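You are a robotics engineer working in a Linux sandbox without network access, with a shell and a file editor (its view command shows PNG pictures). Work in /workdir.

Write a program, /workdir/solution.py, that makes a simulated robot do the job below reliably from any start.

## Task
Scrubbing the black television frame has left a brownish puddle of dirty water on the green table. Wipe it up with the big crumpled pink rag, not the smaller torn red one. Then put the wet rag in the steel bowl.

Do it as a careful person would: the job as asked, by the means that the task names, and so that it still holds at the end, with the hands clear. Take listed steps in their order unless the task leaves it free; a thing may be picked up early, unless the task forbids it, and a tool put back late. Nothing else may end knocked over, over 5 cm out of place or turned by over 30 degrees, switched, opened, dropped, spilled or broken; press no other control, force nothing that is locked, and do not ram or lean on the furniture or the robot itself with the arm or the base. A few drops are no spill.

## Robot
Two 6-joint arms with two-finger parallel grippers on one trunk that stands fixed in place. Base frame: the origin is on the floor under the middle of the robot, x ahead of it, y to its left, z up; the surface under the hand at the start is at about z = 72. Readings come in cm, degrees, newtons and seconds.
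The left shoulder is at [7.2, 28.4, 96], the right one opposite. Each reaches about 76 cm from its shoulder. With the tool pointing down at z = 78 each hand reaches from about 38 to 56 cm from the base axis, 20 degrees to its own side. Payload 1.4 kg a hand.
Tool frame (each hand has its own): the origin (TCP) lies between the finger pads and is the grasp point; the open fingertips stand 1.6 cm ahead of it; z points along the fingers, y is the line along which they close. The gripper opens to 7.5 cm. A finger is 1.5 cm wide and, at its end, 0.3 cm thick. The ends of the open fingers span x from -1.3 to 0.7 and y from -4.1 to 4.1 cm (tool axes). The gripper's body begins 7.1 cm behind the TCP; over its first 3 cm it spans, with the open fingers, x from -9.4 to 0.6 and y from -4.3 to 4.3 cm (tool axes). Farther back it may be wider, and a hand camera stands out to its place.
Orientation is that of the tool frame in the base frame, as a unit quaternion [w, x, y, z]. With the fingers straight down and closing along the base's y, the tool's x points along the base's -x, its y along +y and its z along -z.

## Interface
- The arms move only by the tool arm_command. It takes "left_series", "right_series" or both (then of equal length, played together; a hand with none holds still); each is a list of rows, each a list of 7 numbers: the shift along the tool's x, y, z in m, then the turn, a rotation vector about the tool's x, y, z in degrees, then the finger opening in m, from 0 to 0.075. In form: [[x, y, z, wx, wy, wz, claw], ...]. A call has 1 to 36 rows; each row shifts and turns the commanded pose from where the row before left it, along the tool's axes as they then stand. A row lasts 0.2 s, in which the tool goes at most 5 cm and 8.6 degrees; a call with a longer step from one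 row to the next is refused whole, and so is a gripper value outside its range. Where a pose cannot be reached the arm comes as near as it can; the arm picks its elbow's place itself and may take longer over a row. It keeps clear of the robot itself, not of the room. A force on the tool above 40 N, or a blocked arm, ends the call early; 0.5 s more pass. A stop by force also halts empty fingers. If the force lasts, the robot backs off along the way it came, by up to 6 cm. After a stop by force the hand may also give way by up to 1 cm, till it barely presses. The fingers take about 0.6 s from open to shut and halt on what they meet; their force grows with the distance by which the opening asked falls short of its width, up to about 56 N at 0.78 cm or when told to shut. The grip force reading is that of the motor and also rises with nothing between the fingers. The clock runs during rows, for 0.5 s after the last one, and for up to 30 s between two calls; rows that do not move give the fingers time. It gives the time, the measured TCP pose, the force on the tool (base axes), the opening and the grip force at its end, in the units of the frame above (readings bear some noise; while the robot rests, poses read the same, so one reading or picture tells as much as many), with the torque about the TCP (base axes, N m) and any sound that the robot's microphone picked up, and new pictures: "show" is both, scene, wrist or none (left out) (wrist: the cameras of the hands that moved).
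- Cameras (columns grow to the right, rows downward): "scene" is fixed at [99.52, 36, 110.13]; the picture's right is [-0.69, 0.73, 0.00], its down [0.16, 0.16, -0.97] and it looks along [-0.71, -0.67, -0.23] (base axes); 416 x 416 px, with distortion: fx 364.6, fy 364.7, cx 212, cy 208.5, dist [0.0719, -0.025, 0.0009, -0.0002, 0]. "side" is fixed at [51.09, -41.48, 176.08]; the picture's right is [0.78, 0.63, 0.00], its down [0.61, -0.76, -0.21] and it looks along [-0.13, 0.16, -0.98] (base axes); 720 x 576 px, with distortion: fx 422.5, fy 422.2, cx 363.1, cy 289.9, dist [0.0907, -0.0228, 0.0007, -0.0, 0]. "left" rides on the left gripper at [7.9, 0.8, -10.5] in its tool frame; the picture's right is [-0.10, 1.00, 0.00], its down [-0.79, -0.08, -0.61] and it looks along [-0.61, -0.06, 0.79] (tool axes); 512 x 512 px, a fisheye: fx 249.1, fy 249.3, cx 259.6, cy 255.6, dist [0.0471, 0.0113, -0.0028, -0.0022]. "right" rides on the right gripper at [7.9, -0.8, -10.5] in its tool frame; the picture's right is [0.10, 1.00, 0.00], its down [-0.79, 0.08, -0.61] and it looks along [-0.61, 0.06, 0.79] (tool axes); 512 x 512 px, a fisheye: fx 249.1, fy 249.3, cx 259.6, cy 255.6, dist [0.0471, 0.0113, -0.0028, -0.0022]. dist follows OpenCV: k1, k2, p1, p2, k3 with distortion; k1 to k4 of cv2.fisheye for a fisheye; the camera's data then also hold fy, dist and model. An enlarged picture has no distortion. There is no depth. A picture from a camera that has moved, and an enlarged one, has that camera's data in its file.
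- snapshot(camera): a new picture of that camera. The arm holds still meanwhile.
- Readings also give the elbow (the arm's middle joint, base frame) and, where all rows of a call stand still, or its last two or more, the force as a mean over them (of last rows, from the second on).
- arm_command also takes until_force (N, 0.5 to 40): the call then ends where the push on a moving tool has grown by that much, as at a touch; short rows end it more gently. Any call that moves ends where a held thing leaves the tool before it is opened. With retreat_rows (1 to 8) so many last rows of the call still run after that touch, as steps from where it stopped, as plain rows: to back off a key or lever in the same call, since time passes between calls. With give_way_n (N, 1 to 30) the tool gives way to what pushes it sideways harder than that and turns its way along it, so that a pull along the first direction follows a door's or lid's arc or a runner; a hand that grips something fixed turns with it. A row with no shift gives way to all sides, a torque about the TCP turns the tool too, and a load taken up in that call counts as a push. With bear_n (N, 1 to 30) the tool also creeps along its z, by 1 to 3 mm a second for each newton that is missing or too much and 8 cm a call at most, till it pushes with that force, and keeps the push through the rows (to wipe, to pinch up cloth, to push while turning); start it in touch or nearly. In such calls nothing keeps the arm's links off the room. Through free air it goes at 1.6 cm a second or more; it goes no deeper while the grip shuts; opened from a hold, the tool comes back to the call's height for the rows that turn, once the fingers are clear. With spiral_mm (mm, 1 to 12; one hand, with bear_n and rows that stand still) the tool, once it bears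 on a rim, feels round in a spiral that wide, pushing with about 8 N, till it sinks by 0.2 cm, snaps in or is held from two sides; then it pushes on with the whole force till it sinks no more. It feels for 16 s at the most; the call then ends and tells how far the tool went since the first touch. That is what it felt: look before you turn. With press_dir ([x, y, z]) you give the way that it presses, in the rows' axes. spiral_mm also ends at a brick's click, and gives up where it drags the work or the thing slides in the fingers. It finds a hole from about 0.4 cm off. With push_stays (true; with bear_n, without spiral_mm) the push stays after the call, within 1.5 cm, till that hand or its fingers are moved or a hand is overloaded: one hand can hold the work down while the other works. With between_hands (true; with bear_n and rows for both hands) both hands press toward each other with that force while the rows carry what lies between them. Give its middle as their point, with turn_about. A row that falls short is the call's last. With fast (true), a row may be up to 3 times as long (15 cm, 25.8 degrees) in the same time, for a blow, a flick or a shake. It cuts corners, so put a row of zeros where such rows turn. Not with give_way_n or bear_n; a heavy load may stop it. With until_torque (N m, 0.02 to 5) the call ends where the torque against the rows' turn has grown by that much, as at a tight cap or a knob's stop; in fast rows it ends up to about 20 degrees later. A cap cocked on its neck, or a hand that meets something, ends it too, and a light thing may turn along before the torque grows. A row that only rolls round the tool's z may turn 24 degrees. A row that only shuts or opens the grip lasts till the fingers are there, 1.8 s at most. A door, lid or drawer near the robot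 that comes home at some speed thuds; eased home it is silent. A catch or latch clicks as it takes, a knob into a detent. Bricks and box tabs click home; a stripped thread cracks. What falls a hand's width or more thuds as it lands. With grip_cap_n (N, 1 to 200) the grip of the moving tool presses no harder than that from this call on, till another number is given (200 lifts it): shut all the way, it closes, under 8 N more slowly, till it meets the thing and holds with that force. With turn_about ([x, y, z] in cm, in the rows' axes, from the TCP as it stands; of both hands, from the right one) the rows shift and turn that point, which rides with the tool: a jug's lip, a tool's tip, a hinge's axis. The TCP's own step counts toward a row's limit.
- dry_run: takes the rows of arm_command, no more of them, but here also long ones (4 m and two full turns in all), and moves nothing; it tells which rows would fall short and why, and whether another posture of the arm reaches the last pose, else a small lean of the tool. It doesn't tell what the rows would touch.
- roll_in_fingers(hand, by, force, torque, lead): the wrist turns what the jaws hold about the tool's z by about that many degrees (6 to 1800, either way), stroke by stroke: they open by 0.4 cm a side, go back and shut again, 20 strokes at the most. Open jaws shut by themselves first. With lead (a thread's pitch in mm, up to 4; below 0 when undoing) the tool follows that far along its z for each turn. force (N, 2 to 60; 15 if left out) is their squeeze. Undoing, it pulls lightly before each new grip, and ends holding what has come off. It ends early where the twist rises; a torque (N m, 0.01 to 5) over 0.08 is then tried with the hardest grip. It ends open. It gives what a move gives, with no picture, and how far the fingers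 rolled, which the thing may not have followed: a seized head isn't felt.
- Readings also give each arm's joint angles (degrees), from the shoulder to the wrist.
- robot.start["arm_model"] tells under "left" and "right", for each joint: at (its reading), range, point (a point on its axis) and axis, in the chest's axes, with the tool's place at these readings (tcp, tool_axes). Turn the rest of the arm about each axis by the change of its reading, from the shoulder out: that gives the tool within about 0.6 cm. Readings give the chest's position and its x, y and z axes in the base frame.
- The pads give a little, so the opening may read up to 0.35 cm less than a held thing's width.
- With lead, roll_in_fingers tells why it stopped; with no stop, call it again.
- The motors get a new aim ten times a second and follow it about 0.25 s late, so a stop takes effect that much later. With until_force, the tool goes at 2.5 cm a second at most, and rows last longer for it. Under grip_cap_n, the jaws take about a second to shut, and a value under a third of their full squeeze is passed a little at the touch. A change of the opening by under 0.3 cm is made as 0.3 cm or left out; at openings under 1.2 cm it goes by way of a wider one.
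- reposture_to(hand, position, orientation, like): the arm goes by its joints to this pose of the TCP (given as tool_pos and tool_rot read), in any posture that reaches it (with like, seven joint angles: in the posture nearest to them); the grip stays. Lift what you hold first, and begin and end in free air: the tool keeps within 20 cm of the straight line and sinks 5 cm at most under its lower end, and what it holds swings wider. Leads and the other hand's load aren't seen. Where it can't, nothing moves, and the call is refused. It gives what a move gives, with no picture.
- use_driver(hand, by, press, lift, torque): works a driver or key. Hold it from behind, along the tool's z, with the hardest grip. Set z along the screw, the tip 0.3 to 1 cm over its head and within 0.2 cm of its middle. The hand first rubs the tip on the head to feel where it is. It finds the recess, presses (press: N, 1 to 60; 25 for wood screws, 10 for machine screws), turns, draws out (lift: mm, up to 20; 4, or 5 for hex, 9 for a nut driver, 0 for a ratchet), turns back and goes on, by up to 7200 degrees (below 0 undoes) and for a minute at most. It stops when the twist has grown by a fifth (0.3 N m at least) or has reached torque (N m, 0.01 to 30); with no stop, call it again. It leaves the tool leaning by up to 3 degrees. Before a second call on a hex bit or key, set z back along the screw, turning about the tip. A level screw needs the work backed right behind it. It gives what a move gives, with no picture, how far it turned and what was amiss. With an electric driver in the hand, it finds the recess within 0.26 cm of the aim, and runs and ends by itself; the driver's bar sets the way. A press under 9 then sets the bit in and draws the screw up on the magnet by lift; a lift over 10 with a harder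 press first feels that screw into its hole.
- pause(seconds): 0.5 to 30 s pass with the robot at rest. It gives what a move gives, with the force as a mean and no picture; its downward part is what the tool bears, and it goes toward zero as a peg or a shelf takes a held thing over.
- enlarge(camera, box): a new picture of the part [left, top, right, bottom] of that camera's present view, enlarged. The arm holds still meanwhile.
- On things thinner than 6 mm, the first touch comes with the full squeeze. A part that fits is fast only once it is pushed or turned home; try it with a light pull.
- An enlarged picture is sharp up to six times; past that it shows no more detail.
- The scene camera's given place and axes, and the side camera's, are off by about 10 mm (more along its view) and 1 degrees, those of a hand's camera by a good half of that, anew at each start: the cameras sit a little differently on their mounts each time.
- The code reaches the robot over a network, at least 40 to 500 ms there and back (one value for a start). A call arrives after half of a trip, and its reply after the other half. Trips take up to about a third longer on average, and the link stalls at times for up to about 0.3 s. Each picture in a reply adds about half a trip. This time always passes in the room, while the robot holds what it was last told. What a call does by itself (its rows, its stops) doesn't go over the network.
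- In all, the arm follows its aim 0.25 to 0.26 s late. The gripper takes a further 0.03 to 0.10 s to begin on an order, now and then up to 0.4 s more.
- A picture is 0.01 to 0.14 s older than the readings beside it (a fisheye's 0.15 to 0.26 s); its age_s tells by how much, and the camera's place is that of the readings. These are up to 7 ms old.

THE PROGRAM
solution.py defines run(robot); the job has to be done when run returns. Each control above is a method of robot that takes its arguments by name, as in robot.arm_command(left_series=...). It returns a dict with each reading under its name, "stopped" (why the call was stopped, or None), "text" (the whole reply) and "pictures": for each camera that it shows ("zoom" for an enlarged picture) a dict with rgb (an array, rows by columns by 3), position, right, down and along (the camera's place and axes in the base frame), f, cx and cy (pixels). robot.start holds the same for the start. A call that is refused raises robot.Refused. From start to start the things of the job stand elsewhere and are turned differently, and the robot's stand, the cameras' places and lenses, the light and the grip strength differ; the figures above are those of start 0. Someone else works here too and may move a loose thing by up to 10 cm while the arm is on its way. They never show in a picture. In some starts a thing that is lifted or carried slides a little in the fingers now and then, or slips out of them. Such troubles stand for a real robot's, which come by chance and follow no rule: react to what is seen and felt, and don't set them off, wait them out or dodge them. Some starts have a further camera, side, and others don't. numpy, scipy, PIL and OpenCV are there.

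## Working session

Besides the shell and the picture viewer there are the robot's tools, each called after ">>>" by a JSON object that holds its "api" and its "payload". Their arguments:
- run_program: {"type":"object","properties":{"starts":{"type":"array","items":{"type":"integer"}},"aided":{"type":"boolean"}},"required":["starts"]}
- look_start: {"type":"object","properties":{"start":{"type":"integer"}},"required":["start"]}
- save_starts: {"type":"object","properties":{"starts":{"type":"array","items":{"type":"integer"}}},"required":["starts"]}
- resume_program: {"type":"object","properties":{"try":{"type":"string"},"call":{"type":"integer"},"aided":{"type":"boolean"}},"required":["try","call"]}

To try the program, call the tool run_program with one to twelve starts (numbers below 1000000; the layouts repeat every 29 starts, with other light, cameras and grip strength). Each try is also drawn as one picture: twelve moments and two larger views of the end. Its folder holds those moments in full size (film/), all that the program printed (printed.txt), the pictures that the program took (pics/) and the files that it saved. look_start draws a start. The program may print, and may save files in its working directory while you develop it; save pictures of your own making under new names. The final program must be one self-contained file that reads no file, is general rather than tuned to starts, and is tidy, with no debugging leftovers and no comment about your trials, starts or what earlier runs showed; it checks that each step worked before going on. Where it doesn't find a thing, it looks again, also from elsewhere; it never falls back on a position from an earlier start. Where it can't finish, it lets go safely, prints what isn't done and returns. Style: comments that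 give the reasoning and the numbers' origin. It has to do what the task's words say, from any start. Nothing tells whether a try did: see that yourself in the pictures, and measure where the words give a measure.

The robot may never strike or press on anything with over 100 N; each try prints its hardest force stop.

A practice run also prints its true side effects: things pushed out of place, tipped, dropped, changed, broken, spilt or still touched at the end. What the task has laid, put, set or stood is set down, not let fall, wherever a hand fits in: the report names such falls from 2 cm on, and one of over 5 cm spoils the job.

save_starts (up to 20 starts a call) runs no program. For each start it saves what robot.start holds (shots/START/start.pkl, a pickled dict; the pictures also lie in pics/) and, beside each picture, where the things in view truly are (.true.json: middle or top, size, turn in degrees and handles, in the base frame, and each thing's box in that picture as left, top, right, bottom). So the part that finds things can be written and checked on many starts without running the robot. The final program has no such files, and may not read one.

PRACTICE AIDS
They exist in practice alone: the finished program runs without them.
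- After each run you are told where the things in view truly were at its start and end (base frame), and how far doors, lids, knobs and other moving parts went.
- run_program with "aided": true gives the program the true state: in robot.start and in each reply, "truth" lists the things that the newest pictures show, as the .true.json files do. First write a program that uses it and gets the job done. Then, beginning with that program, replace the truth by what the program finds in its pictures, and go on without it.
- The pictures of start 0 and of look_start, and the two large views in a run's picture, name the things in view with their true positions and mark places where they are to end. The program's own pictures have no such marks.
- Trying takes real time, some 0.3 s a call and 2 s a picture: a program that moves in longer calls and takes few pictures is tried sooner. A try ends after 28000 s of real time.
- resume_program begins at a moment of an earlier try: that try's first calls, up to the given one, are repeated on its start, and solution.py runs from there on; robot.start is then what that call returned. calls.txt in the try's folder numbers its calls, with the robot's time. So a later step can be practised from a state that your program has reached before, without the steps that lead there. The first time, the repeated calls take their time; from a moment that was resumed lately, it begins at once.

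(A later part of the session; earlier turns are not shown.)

View /workdir/dev/m.png

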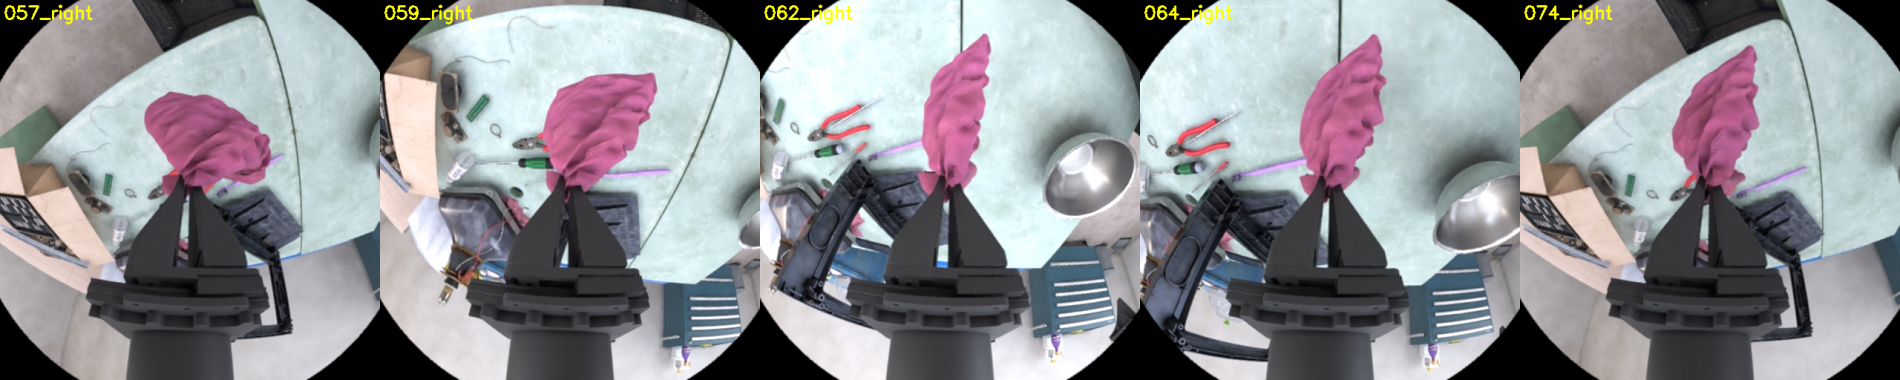

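```bash
cd /workdir && wc -l dev/main.py && cat dev/main.py
```

```text
1096 dev/main.py
"""Wipe up the puddle with the pink rag, then set the rag down in the steel bowl.

Lengths are in cm and angles in degrees, in the base frame. The arm's readings are off by
several degrees, so what is seen from afar only serves to bring the hand near: every place
that is acted on is measured again by the hand's own camera from right above it.
"""
import itertools

import cv2
import numpy as np
from scipy.spatial.transform import Rotation

TABLE_Z = 72.0                # from the robot's data; the hand feels for the exact height
TOUCH_Z = TABLE_Z + 1.6       # the fingertips stand 1.6 cm ahead of the TCP
BOWL_R, BOWL_FLOOR_R, RIM_Z = 10.0, 4.0, TABLE_Z + 9  # the bowl is 20 cm wide and 9 cm high
RAG_HANG = 21.0               # held near an edge, the rag hangs about this far down
CARRY_Z = TABLE_Z + RAG_HANG + 2
OVER_RIM_Z = RIM_Z + RAG_HANG + 1
LOOK_Z = RIM_Z + 6            # the empty fingertips pass 4 cm over the rim
OPEN = 7.5                    # the gripper's full opening
NARROW = 2.0                  # opening on the way: the hand is then 10 cm wide, not 15
MAX_TILT = 38                 # tilted farther, the hand camera would come down to the table
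BOWL_MARGIN = 2.0             # covers the error of the bowl's measured place
WIPE_R = 4.0                  # the puddle's half length; longer strokes would smear it about
MAX_WIPES = 9                 # each wipe takes up two thirds of the water or more
DROPS_AREA = 1.5              # cm2 of thin specks that count as a few drops (the puddle has 40)


class Stopped(Exception):
    """A move did not end as planned: on a force, out of reach, or with the rag slipped out."""


class Unfinished(Exception):
    """The job cannot be taken any further."""


LOG = []  #D
def note(*a):  #D
    LOG.append(' '.join(str(np.round(x, 2)) if isinstance(x, (np.ndarray, float, np.floating)) else str(x) for x in a))  #D
    open('log.txt', 'w').write('\n'.join(LOG) + '\n')  #D
def length(v):
    return np.linalg.norm(v, axis=-1)


def direction(degrees):
    return np.stack([np.cos(np.radians(degrees)), np.sin(np.radians(degrees))], axis=-1)


def bearing(v):
    return np.degrees(np.arctan2(v[1], v[0]))


def at_height(xy, z):
    xy = np.asarray(xy, float)[..., :2]
    return np.concatenate([xy, np.full((*xy.shape[:-1], 1), z)], axis=-1)


# ---------------------------------------------------------------- pictures

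def project(cam, points):
    """Pixel columns and rows of base-frame points; far off the picture where not in view."""
    d = np.asarray(points, float) - cam['position']
    x, y, z = d @ cam['right'], d @ cam['down'], d @ cam['along']
    k = cam.get('dist')
    if cam.get('model') == 'fisheye':
        r = np.hypot(x, y) + 1e-9
        t = np.arctan2(r, z)
        s = t * (1 + k[0] * t**2 + k[1] * t**4 + k[2] * t**6 + k[3] * t**8) / r
        u, v, ok = x * s, y * s, t < 1.08  # the image circle ends a little beyond this angle
    else:
        ok, z = z > 1, np.maximum(z, 1e-3)
        u, v = x / z, y / z
        if k is not None:
            r2 = u * u + v * v
            ok &= r2 < 1.6  # farther out the distortion polynomial folds back
            g = 1 + k[0] * r2 + k[1] * r2**2 + k[4] * r2**3
            u, v = (u * g + 2 * k[2] * u * v + k[3] * (r2 + 2 * u * u),
                    v * g + k[2] * (r2 + 2 * v * v) + 2 * k[3] * u * v)
    return (np.where(ok, cam['cx'] + cam['f'] * u, -1e3),
            np.where(ok, cam['cy'] + cam.get('fy', cam['f']) * v, -1e3))


def disc(radius_px):
    n = 2 * int(round(radius_px)) + 1
    return cv2.getStructuringElement(cv2.MORPH_ELLIPSE, (n, n))


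def opened(mask, radius_px):
    return cv2.morphologyEx(mask.astype('u1'), cv2.MORPH_OPEN, disc(radius_px)) > 0


def closed(mask, radius_px):
    return cv2.morphologyEx(mask.astype('u1'), cv2.MORPH_CLOSE, disc(radius_px)) > 0


def grown(mask, radius_px):
    return cv2.dilate(mask.astype('u1'), disc(radius_px)) > 0


def depth_in(mask):
    """For each pixel, its distance in pixels from the nearest one outside the mask."""
    return cv2.distanceTransform(mask.astype('u1'), cv2.DIST_L2, 5)


def blobs(mask, least_px):
    """The connected parts of a mask, largest first."""
    n, labels, stats, _ = cv2.connectedComponentsWithStats(mask.astype('u1'))
    order = sorted(range(1, n), key=lambda i: -stats[i, cv2.CC_STAT_AREA])
    return [labels == i for i in order if stats[i, cv2.CC_STAT_AREA] >= least_px]


class Picture:
    """A picture as log colour ratios against the table's own green.

    The channels are red/green, blue/green and brightness. Taking off the table's values
    removes the exposure and the colour cast, which differ between cameras.
    """

    def __init__(self, cam, fingertips=None):
        self.cam = cam
        self.eye = np.asarray(cam['position'], float)
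        # In a hand camera's picture the gripper fills the rows below its fingertips.
        self.finger_row = np.inf if fingertips is None else project(cam, fingertips)[1] - 8
        log = np.log(cv2.GaussianBlur(np.asarray(cam['rgb']).astype('f4'), (0, 0), 1.0) + 8)
        red, green, blue = log.transpose(2, 0, 1)[:3]
        self.tones = np.dstack([red - green, blue - green, green])
        near = Plan(self, (45, 0), (30, 60), TABLE_Z, 1)
        table = (near.seen & (near.light > 4.3) & (abs(near.blue) < 0.15)
                 & (near.red > -0.3) & (near.red < -0.02))
        if table.sum() > 50:
            table &= near.red <= np.percentile(near.red[table], 75)  # leave out greenish floor
            self.tones -= [np.median(c[table]) for c in (near.red, near.blue, near.light)]
        else:
            self.tones -= (-0.09, -0.01, 5.35)  # the table under neutral light


class Samples:
    """What a picture shows at an array of base-frame points."""

    def __init__(self, picture, points):
        u, v = project(picture.cam, points)
        rows, cols = picture.tones.shape[:2]
        values = cv2.remap(picture.tones, u.astype('f4'), v.astype('f4'), cv2.INTER_LINEAR)
        self.red, self.blue, self.light = values.transpose(2, 0, 1)
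        self.seen = (u >= 0) & (v >= 0) & (u <= cols - 1) & (v <= rows - 1)
        self.off_fingers = self.seen & (v < picture.finger_row)

    def table(self):
        # Neutral grey (steel, floor) is about 0.09 redder than the table: split halfway.
        return (self.seen & (self.red < 0.045) & (self.red > -0.12) & (abs(self.blue) < 0.12)
                & (self.light > -1.0))

    def pink(self):
        # On these axes the pink rag has a hue of 27.5 +- 2 degrees and a strength above 0.5;
        # the red rag has 18 degrees, the red tool handles 5 and the purple brush over 45.
        hue = np.degrees(np.arctan2(self.blue, self.red))
        return self.seen & (hue > 23) & (hue < 38) & (np.hypot(self.red, self.blue) > 0.45)

    def brown(self):
        # The puddle is 0.26 less blue and 0.10 redder than the table.
        return (self.seen & (self.blue < -0.1) & (self.red > 0.015) & (self.red < 0.2)
                & (self.light > -1.2))


class Plan(Samples):
    """A picture redrawn as seen from straight above, for things that lie at height z."""

    def __init__(self, picture, middle, half, z, px_per_cm):
        axes = [m + np.arange(-h, h, 1 / px_per_cm)
                for m, h in zip(middle, np.broadcast_to(half, 2))]
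        self.xy = np.dstack(np.meshgrid(*axes, indexing='ij'))
        self.eye, self.z, self.scale = picture.eye, z, px_per_cm
        super().__init__(picture, at_height(self.xy, z))

    def area(self, mask):
        return mask.sum() / self.scale**2

    def smears(self):
        """Water down to the thinnest specks, told from the bare table right around them."""
        def nearby(values):
            return cv2.GaussianBlur((values * self.table()).astype('f4'), (0, 0), 2.5 * self.scale)

        red, blue, light = (tone - nearby(tone) / (nearby(1) + 1e-6)
                            for tone in (self.red, self.blue, self.light))
        # Thin film is 0.1 to 0.17 less blue than its surroundings, mottling under 0.04.
        faint = self.seen & (blue < -0.06) & (red > 0) & (red < 0.2) & (light > -0.55)
        return opened(faint, 1) | opened(self.brown(), 2)

    def behind_bowl(self, bowl):
        """Where the bowl stands, or hides the table from this camera."""
        if bowl is None:
            return np.zeros_like(self.seen)
        shrink = (self.eye[2] - RIM_Z) / (self.eye[2] - self.z)
        at_rim = self.eye[:2] + (self.xy - self.eye[:2]) * shrink
        return (length(at_rim - bowl) < BOWL_R + 1) | (length(self.xy - bowl) < BOWL_FLOOR_R + 3)


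# ---------------------------------------------------------------- finding things

def rag_patch(picture, middle=(50, 0), half=(40, 80)):
    """The biggest pink patch as (plan, mask), or None. Its folds lie 1.5 cm high on average."""
    plan = Plan(picture, middle, half, TABLE_Z + 1.5, 2)
    found = blobs(opened(closed(plan.pink(), 1), 2), 25 * plan.scale**2)  # 25 cm2: balled up
    return (plan, found[0]) if found else None


def find_rag(picture):
    patch = rag_patch(picture)
    return None if patch is None else patch[0].xy[patch[1]].mean(0)


def find_puddle(picture, middle=(45, 0), half=(30, 65)):
    """The middle of the biggest brown patch that has bare table around it, or None."""
    plan = Plan(picture, middle, half, TABLE_Z, 3)
    table = plan.table()
    for patch in blobs(closed(opened(plan.brown(), 1), 2), 8 * plan.scale**2):
        ring = grown(patch, 3 * plan.scale) & ~grown(patch, plan.scale)
        if plan.area(patch) < 200 and table[ring].mean() > 0.5:  # else cardboard or wood
            return plan.xy[patch].mean(0)
    return None


def find_bowl(picture, expected=None):
    """The middle of the bowl's rim, or None.

    Redrawn at its own height, the rim is a circle with no green inside it and green all
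    around it (the outer wall mirrors the table). A ring filter proposes places, and a
    circle fitted to the edge of the green confirms one.
    """
    plan = Plan(picture, (40, 0), (35, 65), RIM_Z, 1.5)
    table, seen = plan.table().astype('f4'), plan.seen.astype('f4')
    n = int((BOWL_R + 4) * plan.scale)
    away = np.hypot(*np.mgrid[-n:n + 1, -n:n + 1]) / plan.scale

    def green_share(inner, outer):
        ring = ((away >= inner) & (away <= outer)).astype('f4')
        green, shown = (cv2.filter2D(image, -1, ring, borderType=cv2.BORDER_CONSTANT)
                        for image in (table, seen))
        return green / np.maximum(shown, 0.4 * ring.sum())

    score = green_share(BOWL_R + 0.3, BOWL_R + 2.5) - 2 * green_share(0, BOWL_R - 1)
    guesses = [] if expected is None else [expected]
    while len(guesses) < 6 and score.max() > 0.05:
        guesses.append(plan.xy[np.unravel_index(score.argmax(), score.shape)])
        score[length(plan.xy - guesses[-1]) < 5] = -1
    best, best_margin = None, 0
    for guess in guesses:
        share, centre, radius = fit_rim(picture, guess)
        if share:
            # A rim that looks too big is nearer to the camera than assumed.
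            place = picture.eye[:2] + (centre - picture.eye[:2]) * BOWL_R / radius
            # Other edges fit up to a third of a circle, so a new place needs more than that,
            # the more the farther off it is, while a short arc confirms the expected one.
            off = 20 if expected is None else length(place - expected)
            margin = share - np.interp(off, (3, 12, 20, 30), (0.25, 0.35, 0.44, 0.6))
            if margin > best_margin:
                best, best_margin = place, margin
                note('   rim', float(share), place, radius)  #D
    return best


def fit_rim(picture, guess):
    """(share of the circumference that fits, centre, radius) of a rim near the guess."""
    rays = direction(np.arange(0, 360, 4))
    xy = guess + rays[:, None] * np.arange(BOWL_R - 5, BOWL_R + 5, 0.1)[None, :, None]
    shown = Samples(picture, at_height(xy, RIM_Z))
    green = shown.table()
    # Steel is about grey. The fingers are darker, and the rag's blurred edge is redder.
    steel = shown.seen & ~green & (shown.light > -1.2) & (shown.red < 0.3)
    run = 8  # an edge is 0.8 cm of steel followed by as much of green
    steel, green = (np.lib.stride_tricks.sliding_window_view(mask, run, axis=1).mean(2)
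                    for mask in (steel, green))
    step = steel[:, :-run] + green[:, run:]
    edge = xy[np.arange(len(rays)), step.argmax(1) + run][step.max(1) > 1.5]
    best = np.zeros(len(edge), bool)
    rng = np.random.default_rng(0)
    for _ in range(150 if len(edge) > 15 else 0):
        centre, radius = circle_through(rng.choice(edge, 3, replace=False))
        close = abs(length(edge - centre) - radius) < 0.3
        if abs(radius / BOWL_R - 1) < 0.2 and close.sum() > best.sum():
            best = close
    if not best.any():
        return 0, None, None
    return (best.sum() / len(rays), *circle_through(edge[best]))


def circle_through(points):
    lhs = np.c_[2 * points, np.ones(len(points))]
    x, y, k = np.linalg.lstsq(lhs, (points**2).sum(1), rcond=None)[0]
    return np.array([x, y]), np.sqrt(max(k + x * x + y * y, 1e-6))


def agreed_place(find, pictures):
    """The median of what several pictures say, or None if none shows the thing."""
    places = [place for place in map(find, pictures) if place is not None]
    return np.median(places, axis=0) if places else None


class TableMap:
    """Where the hand camera has seen bare table, and big dark things such as the TV frame.

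    The map has one cell per cm. An upright thing also marks the table that it hides,
    which errs on the safe side.
    """
    MIDDLE, HALF = np.array([50, 0]), np.array([50, 90])

    def __init__(self):
        self.bare = np.zeros(2 * self.HALF, bool)
        self.dark = np.zeros(2 * self.HALF, bool)

    def add(self, picture, bowl):
        plan = Plan(picture, self.MIDDLE, self.HALF, TABLE_Z, 1)
        bowl_mask = plan.behind_bowl(bowl)
        self.bare |= opened(closed(plan.table() | plan.pink() | plan.brown(), 1), 2)
        dark = plan.off_fingers & (plan.light < -0.9) & ~plan.pink() & ~bowl_mask
        for patch in blobs(opened(dark, 1), 40):  # hand tools cover less than 40 cm2
            # What rises to the camera's height hides the table far out; a crate on the
            # floor shows only close below it.
            if length(plan.xy[patch] - plan.eye[:2]).max() > 35:
                self.dark |= patch

    def _read(self, layer, xy):
        cell = np.clip(np.round(xy - self.MIDDLE + self.HALF).astype(int), 0, 2 * self.HALF - 1)
        return layer[cell[..., 0], cell[..., 1]]

    def room(self, xy):
        """The distance from the nearest dark thing."""
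        return self._read(depth_in(~self.dark), xy)

    def inland(self, xy):
        """The distance from the table's edge."""
        return self._read(depth_in(closed(self.bare, 3)), xy)


# ---------------------------------------------------------------- the arm
< truncated lines 338-781 >
...ag) > 1), -8, 8)
                note('drag', drag, 'lean', self.lean)  #D
                self.missed_at = None
            pinch = self.choose_pinch(*patch)
            if pinch is None or (hovering and length(pinch[0] - arm.pos[:2]) < 4):
                return pinch
            place, rot, _ = pinch
            # 5 cm over the folds, or over the rim where any part of the hand could meet it.
            near_bowl = length(place - self.bowl) < BOWL_R + 18
            pos = at_height(place, LOOK_Z if near_bowl else TABLE_Z + 9)
            while not arm.reaches(pos, rot) and length(pos[:2] - place) < 10:
                pos[:2] -= 0.5 * arm.outward(pos)
            arm.move(pos, rot)
            hovering = True
        return None

    def fetch_rag(self):
        """Pinch a fold of the rag, lift it and see that it hangs from the fingers."""
        arm = self.arm
        if self.misses >= 8:
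            raise Unfinished('the fingers get no hold on the rag')
        pinch = self.hover_over_rag()
        if pinch is None:
            self.misses, self.missed_at = self.misses + 1, None
            self.rag = self.search(find_rag, 'pink rag')
            return
        place, rot, opening = pinch
        hover = arm.pos, arm.rot
        above = at_height(place, arm.pos[2] - 2)
        arm.move(above, rot, step=1.5)
        arm.opening = opening  # the fingers take 0.6 s to open, the way down is longer
        arm.press_down(2.0 if self.misses == 0 else 3.0)
        arm.grip(0)
        # A fold of the rag reads 0.15 to 0.7 cm. Much more means that a tool is caught in it.
        if 0.05 < arm.reading('width') < 1.3:
            arm.rise(CARRY_Z)
            self.look_holding()
            self.misses += not self.holding
        else:
            self.misses += 1
            arm.move(at_height(place, TOUCH_Z + 1.5))  # unload first, so as not to drag it
            arm.grip(opening)
            arm.move(above)
            arm.move(*hover)
            self.missed_at = self.rag

    # ------------------------------------------------------------ wiping

    def rank_lookouts(self):
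        """Poses from which the puddle's place shows beside the hanging rag, best first."""
        arm, ranked = self.arm, []
        for angle in range(0, 360, 15):
            # 18 cm aside, the rag no longer hides any of the wiped patch.
            wanted = at_height(self.puddle + 18 * direction(angle), CARRY_Z)
            yaw = arm.yaw_to_see(wanted, self.puddle)
            pos, rot = arm.within_reach(wanted, 6, yaw)
            room = self.map.room(pos[:2])
            if room > 12 and length(pos - wanted) < 2:
                # Best is a pose that is upright, handy, and over free table, from which a
                # rag that slips out can be picked up again.
                cost = (np.degrees(np.arccos(-rot[2, 2])) / 2 + abs(yaw) / 10
                        + length(pos - arm.pos) / 5 + max(0, 16 - room)
                        + 3 * max(0, 8 - self.map.inland(pos[:2]))
                        + 2 * max(0, 21 - length(pos[:2] - self.bowl)))
                ranked.append((cost, pos, rot))
        return [(pos, rot) for _, pos, rot in sorted(ranked, key=lambda entry: entry[0])]

    def free_lookouts(self):
        """Up to three lookouts that differ and that the bowl is not in the way of."""
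        self.lookouts = self.lookouts or self.rank_lookouts()
        chosen = []
        for pos, rot in self.lookouts:
            if (length(pos[:2] - self.bowl) > BOWL_R + 6
                    and all(length(pos - other) > 8 for other, _ in chosen)):
                chosen.append((pos, rot))
        return chosen[:3]

    def carry(self, pos, rot):
        """Carry the rag to a pose, keeping away from the TV frame and over the bowl's rim."""
        arm = self.arm
        stages = [(pos, rot)]
        room = self.map.room(np.linspace(arm.pos, pos, 20)[:, :2])
        if room.min() < min(14, room[0] - 1.5, room[-1] - 1.5):
            stages.insert(0, arm.within_reach(at_height(self.puddle, pos[2]), 10))
        for pos, rot in stages:
            way = np.linspace(arm.pos, pos, 20)[:, :2]
            if length(way - self.bowl).min() < BOWL_R + 4 and pos[2] < OVER_RIM_Z:
                arm.rise(OVER_RIM_Z)
                arm.move(*arm.within_reach(at_height(pos, OVER_RIM_Z), 20))
            arm.move(pos, rot)

    def try_lookout(self):
        """The untouched puddle shows how far the lookout's slanting view misplaces things."""
        seen = None
        for pos, rot in self.free_lookouts()[:1]:
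            self.carry(pos, rot)
            picture = self.look_holding()
            if not self.holding:
                return
            self.track_bowl(picture)
            seen = find_puddle(picture, self.puddle, 14)
        self.view_error = self.arm.pos, np.zeros(2) if seen is None else seen - self.puddle
        note('view shift', *self.view_error)  #D

    def inspect(self):
        """See what is still wet, from further lookouts while part of the patch is hidden."""
        water = judged = False
        for pos, rot in self.free_lookouts():
            self.carry(pos, rot)
            picture = self.look_holding()
            if not self.holding:
                return
            self.track_bowl(picture)
            tried, error = self.view_error
            middle = self.puddle + error * (length(pos - tried) < 6)
            plan = Plan(picture, middle, 15, TABLE_Z, 8)
            offsets = plan.xy - middle
            spots = plan.smears() & ~plan.behind_bowl(self.bowl) & (length(offsets) < 14)
            water = water | spots
            judged = judged | closed(plan.table() | spots, 4)
            # Smears reach about 8 cm from the middle; the brush covers a little of that.
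            share = judged[length(offsets) < 8].mean()
            note('inspect', pos, 'area', plan.area(water), 'judged', share)  #D
            plainly_wet = plan.area(water) > DROPS_AREA
            if share > 0.7 or plainly_wet:
                self.water, self.water_area = self.puddle + offsets[water], plan.area(water)
            if share > 0.9 or plainly_wet:
                break
        self.inspected = True

    def clutter_room(self, places):
        return length(places[..., None, :2] - self.clutter).min(-1, initial=np.inf)

    def wipe_centre(self):
        """The place to rub about: on the most water, and off the things nearby."""
        steps = np.arange(-11, 11.1, 0.5)
        places = self.puddle + np.array(list(itertools.product(steps, steps)))
        water = self.water[::1 + len(self.water) // 300]
        # The pressed rag soaks well within 4 cm of the fingers, and thinly beyond.
        cover = np.exp(-(length(places[:, None] - water) / 6)**2).mean(1)
        # 6.5 cm off, only loose cloth brushes a thing. Go nearer only for water that stays.
        keep_off = max(6.5 - self.wipes, 3.5)
        score = cover * np.clip(1 + (self.clutter_room(places) - keep_off) / 3, 0, 1)
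        score[length(places - self.bowl) < BOWL_R + 4] = -1  # the hand has no room there
        return places[score.argmax()]

    def wiping_pose(self, centre):
        """(centre, orientation), moved off the bowl if that stands too near."""
        yaw = self.arm.yaw_to_see(centre, self.bowl)
        for extra in range(9):
            place = centre + extra * direction(bearing(centre - self.bowl))
            rot = self.posture(at_height(place, TOUCH_Z), 10, 0, yaw, play=2.5, top=RIM_Z + 5)
            if rot is not None and (extra == 0 or self.clutter_room(place) > 2):
                note('wipe at', place, 'extra', extra)  #D
                return place, rot
        raise Unfinished('the bowl leaves no room to wipe')

    def rubbing_path(self):
        """From the pressed hand, a spiral out and another between its turns back in.

        Crumpled cloth touches the table only here and there, so each lap takes a new track.
        The two spirals turn opposite ways, so as not to work a nearby thing off to one side.
        """
        arm = self.arm
        angles = np.arange(0, 541, 20) * (-1)**(self.wipes + 1)
        spiral = at_height(np.linspace(1.5, WIPE_R, len(angles))[:, None] * direction(angles), 0)
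        outline = hand_outline(0) @ arm.rot.T + [0, 0, TOUCH_Z - arm.pos[2]]
        keep_off = min(4.5, self.clutter_room(arm.pos) - 2)

        def free(point):
            return (arm.reaches(point, arm.rot) and self.clutter_room(point) > keep_off
                    and bowl_gap(point + outline, self.bowl) > BOWL_MARGIN)

        # Where something is in the way, the track is drawn in toward the centre.
        shares = np.linspace(1, 0, 11)[:, None]
        return [next(filter(free, arm.pos + shares * offset), arm.pos)
                for offset in (*spiral, *-spiral[::-1])]

    def landing_place(self, centre, rot):
        """Where the rag's lower end is to touch down: up to 5 cm farther from everything.

        The hand goes on to the centre as it sinks, so that the loose cloth trails behind
        the fingers and is not shoved against the things beside the puddle.
        """
        offsets = np.array([[0, 0], *np.concatenate(
            [r * direction(np.arange(0, 360, 15)) for r in (2.5, 5)])])
        places = at_height(centre + offsets, RIM_Z + 5)
        # The heap spreads 6 cm and is dragged 5 cm; the bowl overhangs its foot.
        room = np.minimum(self.clutter_room(places), length(places[:, :2] - self.bowl) - 6)
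        score = np.minimum(room, 12) - 0.2 * length(offsets)
        reachable = [self.arm.reaches(place, rot) for place in places]
        return places[np.where(reachable, score, -np.inf).argmax()]

    def wipe(self):
        """Lay the rag on the water, rub it about under a light push, and lift it again."""
        arm = self.arm
        wanted = self.wipe_centre()
        landing = self.landing_place(*self.wiping_pose(wanted))
        self.carry(*arm.within_reach(at_height(landing, CARRY_Z), 10,
                                     arm.yaw_to_see(wanted, self.bowl)))
        self.track_bowl(self.look_holding())
        if not self.holding:
            return
        # Just over the rim's height, a bowl that stands near is measured best.
        for _ in range(4):
            centre, rot = self.wiping_pose(wanted)
            arm.move(self.landing_place(centre, rot), rot)
            if (self.track_bowl(arm.look()) or 0) < 2:
                break
        note('landing', arm.pos)  #D
        centre, rot = self.wiping_pose(wanted)
        arm.move(at_height(centre, TOUCH_Z + 3.5), rot, step=1.5)
        arm.press_down(1.2)  # about 3 N
        path = self.rubbing_path()
        self.wipes, self.inspected = self.wipes + 1, False
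        arm.move(path, step=1.4)
        arm.rise(CARRY_Z)

    # ------------------------------------------------------------ putting the rag away

    def centre_over_bowl(self):
        """Carry the rag over the rim until the hand stands over the bowl's middle."""
        arm = self.arm
        arm.rise(OVER_RIM_Z)
        searched = False
        for _ in range(6):
            self.carry(*arm.within_reach(at_height(self.bowl, OVER_RIM_Z), 18))
            picture = self.look_holding()
            shift = self.track_bowl(picture)
            # From this height the rag can hide most of the rim. Then a look from the side
            # has to do; the rim shows again as the hand comes down.
            if not self.holding or (searched if shift is None else shift < 3):
                return
            if shift is None:
                self.bowl, searched = self.search(find_bowl, 'steel bowl'), True
        raise Unfinished('the bowl does not stay in one place')

    def release_pose(self):
        """The lowest pose in the bowl that keeps the hand and its camera off the rim.

        5 cm over the bowl's floor the bunched rag rests on it, so nothing is let fall.
        """
        for z in np.arange(TABLE_Z + 5, RIM_Z + 1):
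            for short in (0, 1.5, 3):
                pos = at_height(self.bowl - short * self.arm.outward(self.bowl), z)
                rot = self.posture(pos, 8, 5)
                if rot is not None:
                    return pos, rot
        raise Unfinished('the bowl is out of reach')

    def put_in_bowl(self):
        """Lower the rag into the bowl in stages, let go, and check that all of it is in."""
        arm = self.arm
        self.centre_over_bowl()
        if not self.holding:
            return
        for z in (RIM_Z + 11, RIM_Z + 3):
            pos, rot = self.release_pose()
            arm.move(*arm.within_reach(at_height(pos, z), 8), step=2)
            shift = self.track_bowl(arm.look())
            if shift is None or shift > 2.5:  # it is no longer where it was: start from above
                return
        arm.move(*self.release_pose(), step=1.5)
        if (self.track_bowl(arm.look()) or 0) > 3.5:
            return
        arm.grip(5)
        self.holding = False
        arm.rise(CARRY_Z)
        self.in_bowl = self.rag_lies_in_bowl()

    def rag_lies_in_bowl(self):
        """Whether the rim encloses all of the rag, as seen from above the bowl."""
        arm = self.arm
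        for _ in range(3):
            picture = arm.look()
            shift = self.track_bowl(picture)
            if shift is None:
                self.bowl = self.search(find_bowl, 'steel bowl')
            elif length(self.bowl - arm.pos[:2]) < 6:
                break
            arm.move(*arm.within_reach(at_height(self.bowl, CARRY_Z), 10))
        plan = Plan(picture, self.bowl, 22, RIM_Z, 2)
        pink = opened(plan.pink(), 1)
        outside = length(plan.xy - self.bowl) > BOWL_R + 0.5
        self.rag = self.bowl
        note('in bowl', plan.area(pink & ~outside), 'outside', plan.area(pink & outside))  #D
        return plan.area(pink & ~outside) > 8 and plan.area(pink & outside) < 2

    def finish(self):
        """Set down whatever is still held, and draw the hand back."""
        arm = self.arm
        if arm is None:
            return
        if arm.opening == 0:
            arm.rise(CARRY_Z)
            for pos, rot in self.free_lookouts()[:1]:  # a lookout lies over free table
                self.carry(pos, rot)
            arm.move(at_height(arm.pos, TOUCH_Z + 2))
            arm.grip(5)
        arm.rise(CARRY_Z)
        arm.to_post()


def run(robot):
    job = Job(robot)
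    try:
        job.work()
    except (Unfinished, robot.Refused) as trouble:
        print(f'Giving up: {trouble}.')
    try:
        job.finish()
    except (Stopped, robot.Refused) as trouble:
        print(f'The hand could not be drawn back: {trouble}')
    if job.water_area > DROPS_AREA:
        print('Not done: the puddle is not wiped up.')
    if not job.in_bowl:
        print('Not done: the rag is not in the bowl.')
    print('wipes', job.wipes, 'left', job.water_area, 'misses', job.misses, 't', job.arm.reply['time_s'])  #D
```

```bash
cd /workdir && cat dev/build.sh dev/ed.py && ls dev runs | head -150
```

```text
#!/bin/bash
# build.sh dev|final
cd /workdir
if [ "$1" = final ]; then grep -v '#D$' dev/main.py > solution.py; else cp dev/main.py solution.py; fi
python3 -m py_compile solution.py && echo built $1
s=open('/workdir/dev/main.py').read()
def rep(a,b):
    global s
    assert s.count(a)>=1,a
    s=s.replace(a,b)
def between(a,b,new):
    global s
    i=s.index(a);j=s.index(b,i);s=s[:i]+new+s[j:]
def save(): open('/workdir/dev/main.py','w').write(s)
dev:
bowls.py
bowls2.py
brush.py
build.sh
data.py
e1.py
e2.py
e3.py
e4.py
e5.py
e6.py
ed.py
exlib.py
geo.py
ld.py
m.png
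m_scene.png
m_wrist.png
main.py
main_v1.py
main_v2.py
mk.sh
mock.py
mont.py
pm.py
see.py
spots.py
t1.py
t2.py
t3.py
t4.py
wet.py
z.png

runs:
003_start1
004_start1
005_start1
006_start1
007_start29
007_start31
007_start36
007_start42
007_start43
007_start49
007_start51
007_start55
007_start72
007_start80
007_start81
007_start99
008_start0
008_start1
008_start10
008_start12
008_start19
008_start25
008_start28
008_start3
008_start4
008_start5
008_start8
008_start9
009_start100
009_start101
009_start102
009_start104
009_start107
009_start109
009_start113
009_start116
009_start117
009_start119
009_start89
009_start98
010_start100
010_start101
010_start107
010_start109
010_start120
010_start121
010_start122
010_start123
010_start124
010_start125
010_start126
010_start128
011_start100
011_start107
011_start120
011_start128
011_start131
011_start132
011_start134
011_start137
011_start139
011_start140
011_start142
011_start55
```

```bash
cd /workdir && sed -n 336,570p dev/main.py
```

```text
def hand_outline(opening):
    """Points on the outside of the fingers, the gripper's body and its camera (tool axes)."""
    points = []
    for side, base_x in itertools.product((-1, 1), (-1, -8)):
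        # The fingers are wedges, 3.8 cm thick where they meet the body.
        points += list(np.linspace([0, side * (opening / 2 + 0.3), 1.6],
                                   [base_x, side * (opening / 2 + 3.8), -7.1], 6))
    points += list(at_height([-4.4, 0] + 5 * direction(np.arange(0, 360, 30)), -7.1))
    points += list(itertools.product((6.4, 9.4), (-2.3, 2.3), (-9, -12)))
    points += [(2, 0, -10), (4, 0, -10), (0, 0, 1.6)]  # the camera's bracket, the grip's middle
    return np.array(points)


def bowl_gap(points, bowl):
    """How near the points come to the bowl when they are lowered straight to their places."""
    out, up = length(points[..., :2] - bowl) - BOWL_R, points[..., 2] - RIM_Z
    slope = np.arctan2(RIM_Z - TABLE_Z, BOWL_R - BOWL_FLOOR_R)  # the wall, taken as a cone
    to_wall = up * np.cos(slope) - out * np.sin(slope)
    return np.where(up > 0, np.hypot(out, up), np.where(out < 0, to_wall, out)).min()


class Arm:
    """One arm. Rows are relative, so this keeps track of the commanded pose."""

    def __init__(self, robot, hand):
        self.robot, self.hand, self.reply = robot, hand, robot.start
        self.pos, self.rot = self.measured()
        self.opening = OPEN
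        model = robot.start['arm_model'][hand]
        joints = np.array(model['point'])
        turret, shoulder, _, elbow, wrist = (joints[:5] @ np.array(robot.start['chest axes'])
                                             + robot.start['chest position'])
        self.base = turret[:2]
        self.side = np.sign(self.base[1])
        self.shoulder = np.array([length(shoulder[:2] - self.base), shoulder[2]])
        self.span = length(elbow - shoulder) + length(wrist - elbow)
        self.wrist = np.array(model['tool_axes']) @ (joints[4] - model['tcp'])

    def reading(self, name):
        return self.reply[f'{self.hand}_{name}']

    def measured(self):
        w, x, y, z = self.reading('tool_rot')
        return np.array(self.reading('tool_pos')), Rotation.from_quat([x, y, z, w]).as_matrix()

    def fingertips(self):
        pos, rot = self.measured()
        return pos + rot @ [0, 0, TOUCH_Z - TABLE_Z]

    def outward(self, xy):
        away = np.asarray(xy)[..., :2] - self.base
        return away / length(away)[..., None]

    def orientation(self, pos, tilt, yaw=0, lean=0):
        """Fingers down, turned left by yaw, pointed left by lean and outward by tilt."""
        angles = [yaw, lean, -tilt]
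        turn = (Rotation.from_euler('z', bearing(self.outward(pos)), degrees=True)
                * Rotation.from_euler('zxy', angles, degrees=True))
        return turn.as_matrix() @ np.diag([-1.0, 1, -1])

    def yaw_to_see(self, pos, target):
        """The yaw that puts a target beside the fingers and the rag in the hand's picture."""
        off = bearing(target - pos[:2]) - bearing(self.outward(pos))
        off = (off + 180) % 360 - 180
        return float(np.clip(off - np.copysign(80, off), -80, 80))

    def reaches(self, pos, rot):
        """Whether a pose leaves the elbow bent and the wrist short of its stop."""
        wrist = pos + rot @ self.wrist
        line = np.array([length(wrist[:2] - self.base), wrist[2]]) - self.shoulder
        stretch = length(line) / self.span
        if stretch > 0.978:
            return False
        forearm = bearing(line) - np.degrees(np.arccos(stretch))  # the two links are alike
        fingers = bearing([rot[:2, 2] @ self.outward(wrist), rot[2, 2]])
        return forearm - fingers < 95  # the wrist bends down by 102 degrees at most

    def within_reach(self, pos, tilt, yaw=0):
        """The pose at pos, tilted more and then drawn inward as far as the reach demands."""
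        pos = np.array(pos, float)
        for _ in range(200):
            rot = self.orientation(pos, tilt, yaw)
            if self.reaches(pos, rot):
                break
            if tilt < MAX_TILT:
                tilt += 1
            else:
                pos[:2] -= 0.5 * self.outward(pos)
        return pos, rot

    def move(self, path, rot=None, step=2.0):
        """Go through one or more points at `step` cm a row, turning on the way to the first."""
        rows = []
        rot = self.rot if rot is None else rot
        for point in np.atleast_2d(path):
            turn = Rotation.from_matrix(self.rot.T @ rot).as_rotvec(degrees=True)
            n = int(np.ceil(max(length(point - self.pos) / step, length(turn) / 7, 1)))
            for k in range(n):
                axes = self.rot @ Rotation.from_rotvec(turn * k / n, degrees=True).as_matrix()
                rows.append([*(point - self.pos) @ axes / n / 100, *turn / n])
            self.pos, self.rot = np.array(point, float), rot
        for first in range(0, len(rows), 36):  # a call takes 36 rows
            self._send(rows[first:first + 36])

    def grip(self, opening):
        self.opening = opening
        self._send([[0] * 6] * (1 if opening else 2))  # shutting on cloth is slow

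    def _send(self, rows):
        series = [[*map(float, row), self.opening / 100] for row in rows]
        self.reply = self.robot.arm_command(**{f'{self.hand}_series': series})
        note(' ', self.hand[0], 't', float(self.reply['time_s']), 'cmd', self.pos, 'tilt', float(np.degrees(np.arccos(-.99999 * self.rot[2, 2]))), 'off', self.measured()[0] - self.pos, 'F', self.reading('force'), 'w', self.reading('width'), self.reading('gripper_force'), *[x for x in self.reply['text'].split('\n') if not x.startswith(('left_', 'right_', 'time_s', 'chest', 'right joints', 'left joints', 'stops so far'))])  #D
        # A row that falls short ends its call as well, but is only named in the text.
        short = 'out of reach' in self.reply['text']
        if short:
            self.span -= 0.4  # plan with more margin from now on
        if short or self.reply['stopped']:
            self.pos, self.rot = self.measured()
            raise Stopped(self.reply['stopped'] or 'out of reach')

    def rise(self, z):
        """Go up to z, tilting or drawing inward only as late as the reach demands it."""
        straight = self.reaches(at_height(self.pos, z), self.rot)
        for height in [z] if straight else [min(z, RIM_Z + 3), z]:
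            pos = at_height(self.pos, height)
            if height < self.pos[2] + 0.5:
                continue
            if self.reaches(pos, self.rot):
                self.move(pos)
            else:
                turn = Rotation.from_matrix(self.orientation(pos, 0).T @ self.rot)
                roll, _, tilt = turn.as_euler('zxy', degrees=True)
                self.move(*self.within_reach(pos, -tilt, -roll))

    def press_down(self, depth):
        """From free air, lower the hand until its command lies `depth` under what it touches.

        The force readings drown in friction, but the soft joints give about 2.5 N for each
        cm that the hand is held back, so that distance serves as the measure.
        """
        sag = np.clip(self.measured()[0][2] - self.pos[2], -0.5, 1.0)
        z = TOUCH_Z - depth
        for _ in range(4):
            self.move(at_height(self.pos, z), step=1.4)
            height = self.measured()[0][2]
            if height > TOUCH_Z + 4.5:  # the readings' error and the cloth make up 3 cm at most
                break
            held = height - z - sag
            if abs(held - depth) < 0.5:
                return
            z += held - depth - (0.5 if held < 0.4 else 0)
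        raise Stopped('the hand does not meet the table where it should')

    def look(self):
        cam = self.robot.snapshot(camera=self.hand)['pictures'][self.hand]
        return Picture(cam, self.fingertips())

    def to_post(self, heading=0, z=CARRY_Z + 2, tilt=28):
        """Go to a high, drawn-in pose that overlooks the table along a heading."""
        pos = at_height(self.base + 27 * direction(heading), z)
        self.move(*self.within_reach(pos, tilt), step=3)


# ---------------------------------------------------------------- the job

class Job:
    def __init__(self, robot):
        self.robot = robot
        self.arms = [Arm(robot, 'left'), Arm(robot, 'right')]
        self.arm = None
        self.map = TableMap()
        self.rag = self.puddle = self.bowl = None  # where each was last seen
        self.water = None       # points of the table that are still wet
        self.water_area = np.inf
        self.clutter = None     # points of the things that lie near the puddle
        self.holding = False
        self.misses = 0         # pinches that caught nothing
        self.lean = 0           # sideways correction that levels the fingertips
        self.missed_at = None   # the rag's middle before the last miss
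        self.wipes = 0
        self.lookouts = []
        self.view_error = None  # (lookout, how far it misplaces the untouched puddle)
        self.inspected = True   # whether the table has been looked at since the last wipe
        self.in_bowl = False

    def wiping_due(self):
        # Aim for a spotless table, but rub on next to the brush only for more than drops.
        limit = np.interp(self.wipes, (2, 6), (DROPS_AREA / 4, DROPS_AREA))
        return self.water_area > limit and self.wipes < MAX_WIPES

    def next_step(self):
        """Whichever step is due, so that a slip or a stop anywhere is made up for."""
        if self.arm is None:
            return self.get_bearings
        if self.water is None:
            return self.study_puddle
        if not self.holding:
            return self.fetch_rag
        if self.view_error is None:
            return self.try_lookout
        if not self.inspected:
            return self.inspect
        return self.wipe if self.wiping_due() else self.put_in_bowl

    def work(self):
        stops = 0
        for _ in range(60):
            step = self.next_step()
            try:
                step()
            except Stopped as stop:
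                note('STOP', stop)  #D
                stops += 1
                if stops > 15:
                    raise Unfinished(f'the arm keeps being stopped ({stop})')
                self.recover()
            except Unfinished as trouble:
                if step != self.wipe:
                    raise
                print(f'No more wiping: {trouble}.')
                self.wipes = MAX_WIPES  # the bowl is still the best place for the rag
            if self.in_bowl:
                return
        raise Unfinished('the steps keep failing')

    def recover(self):
        """After a stop, rise clear of everything and see whether the rag is still held."""
        if self.arm is None:
            return
        for _ in range(3):
            try:
                self.arm.rise(CARRY_Z)
                break
            except Stopped:
```

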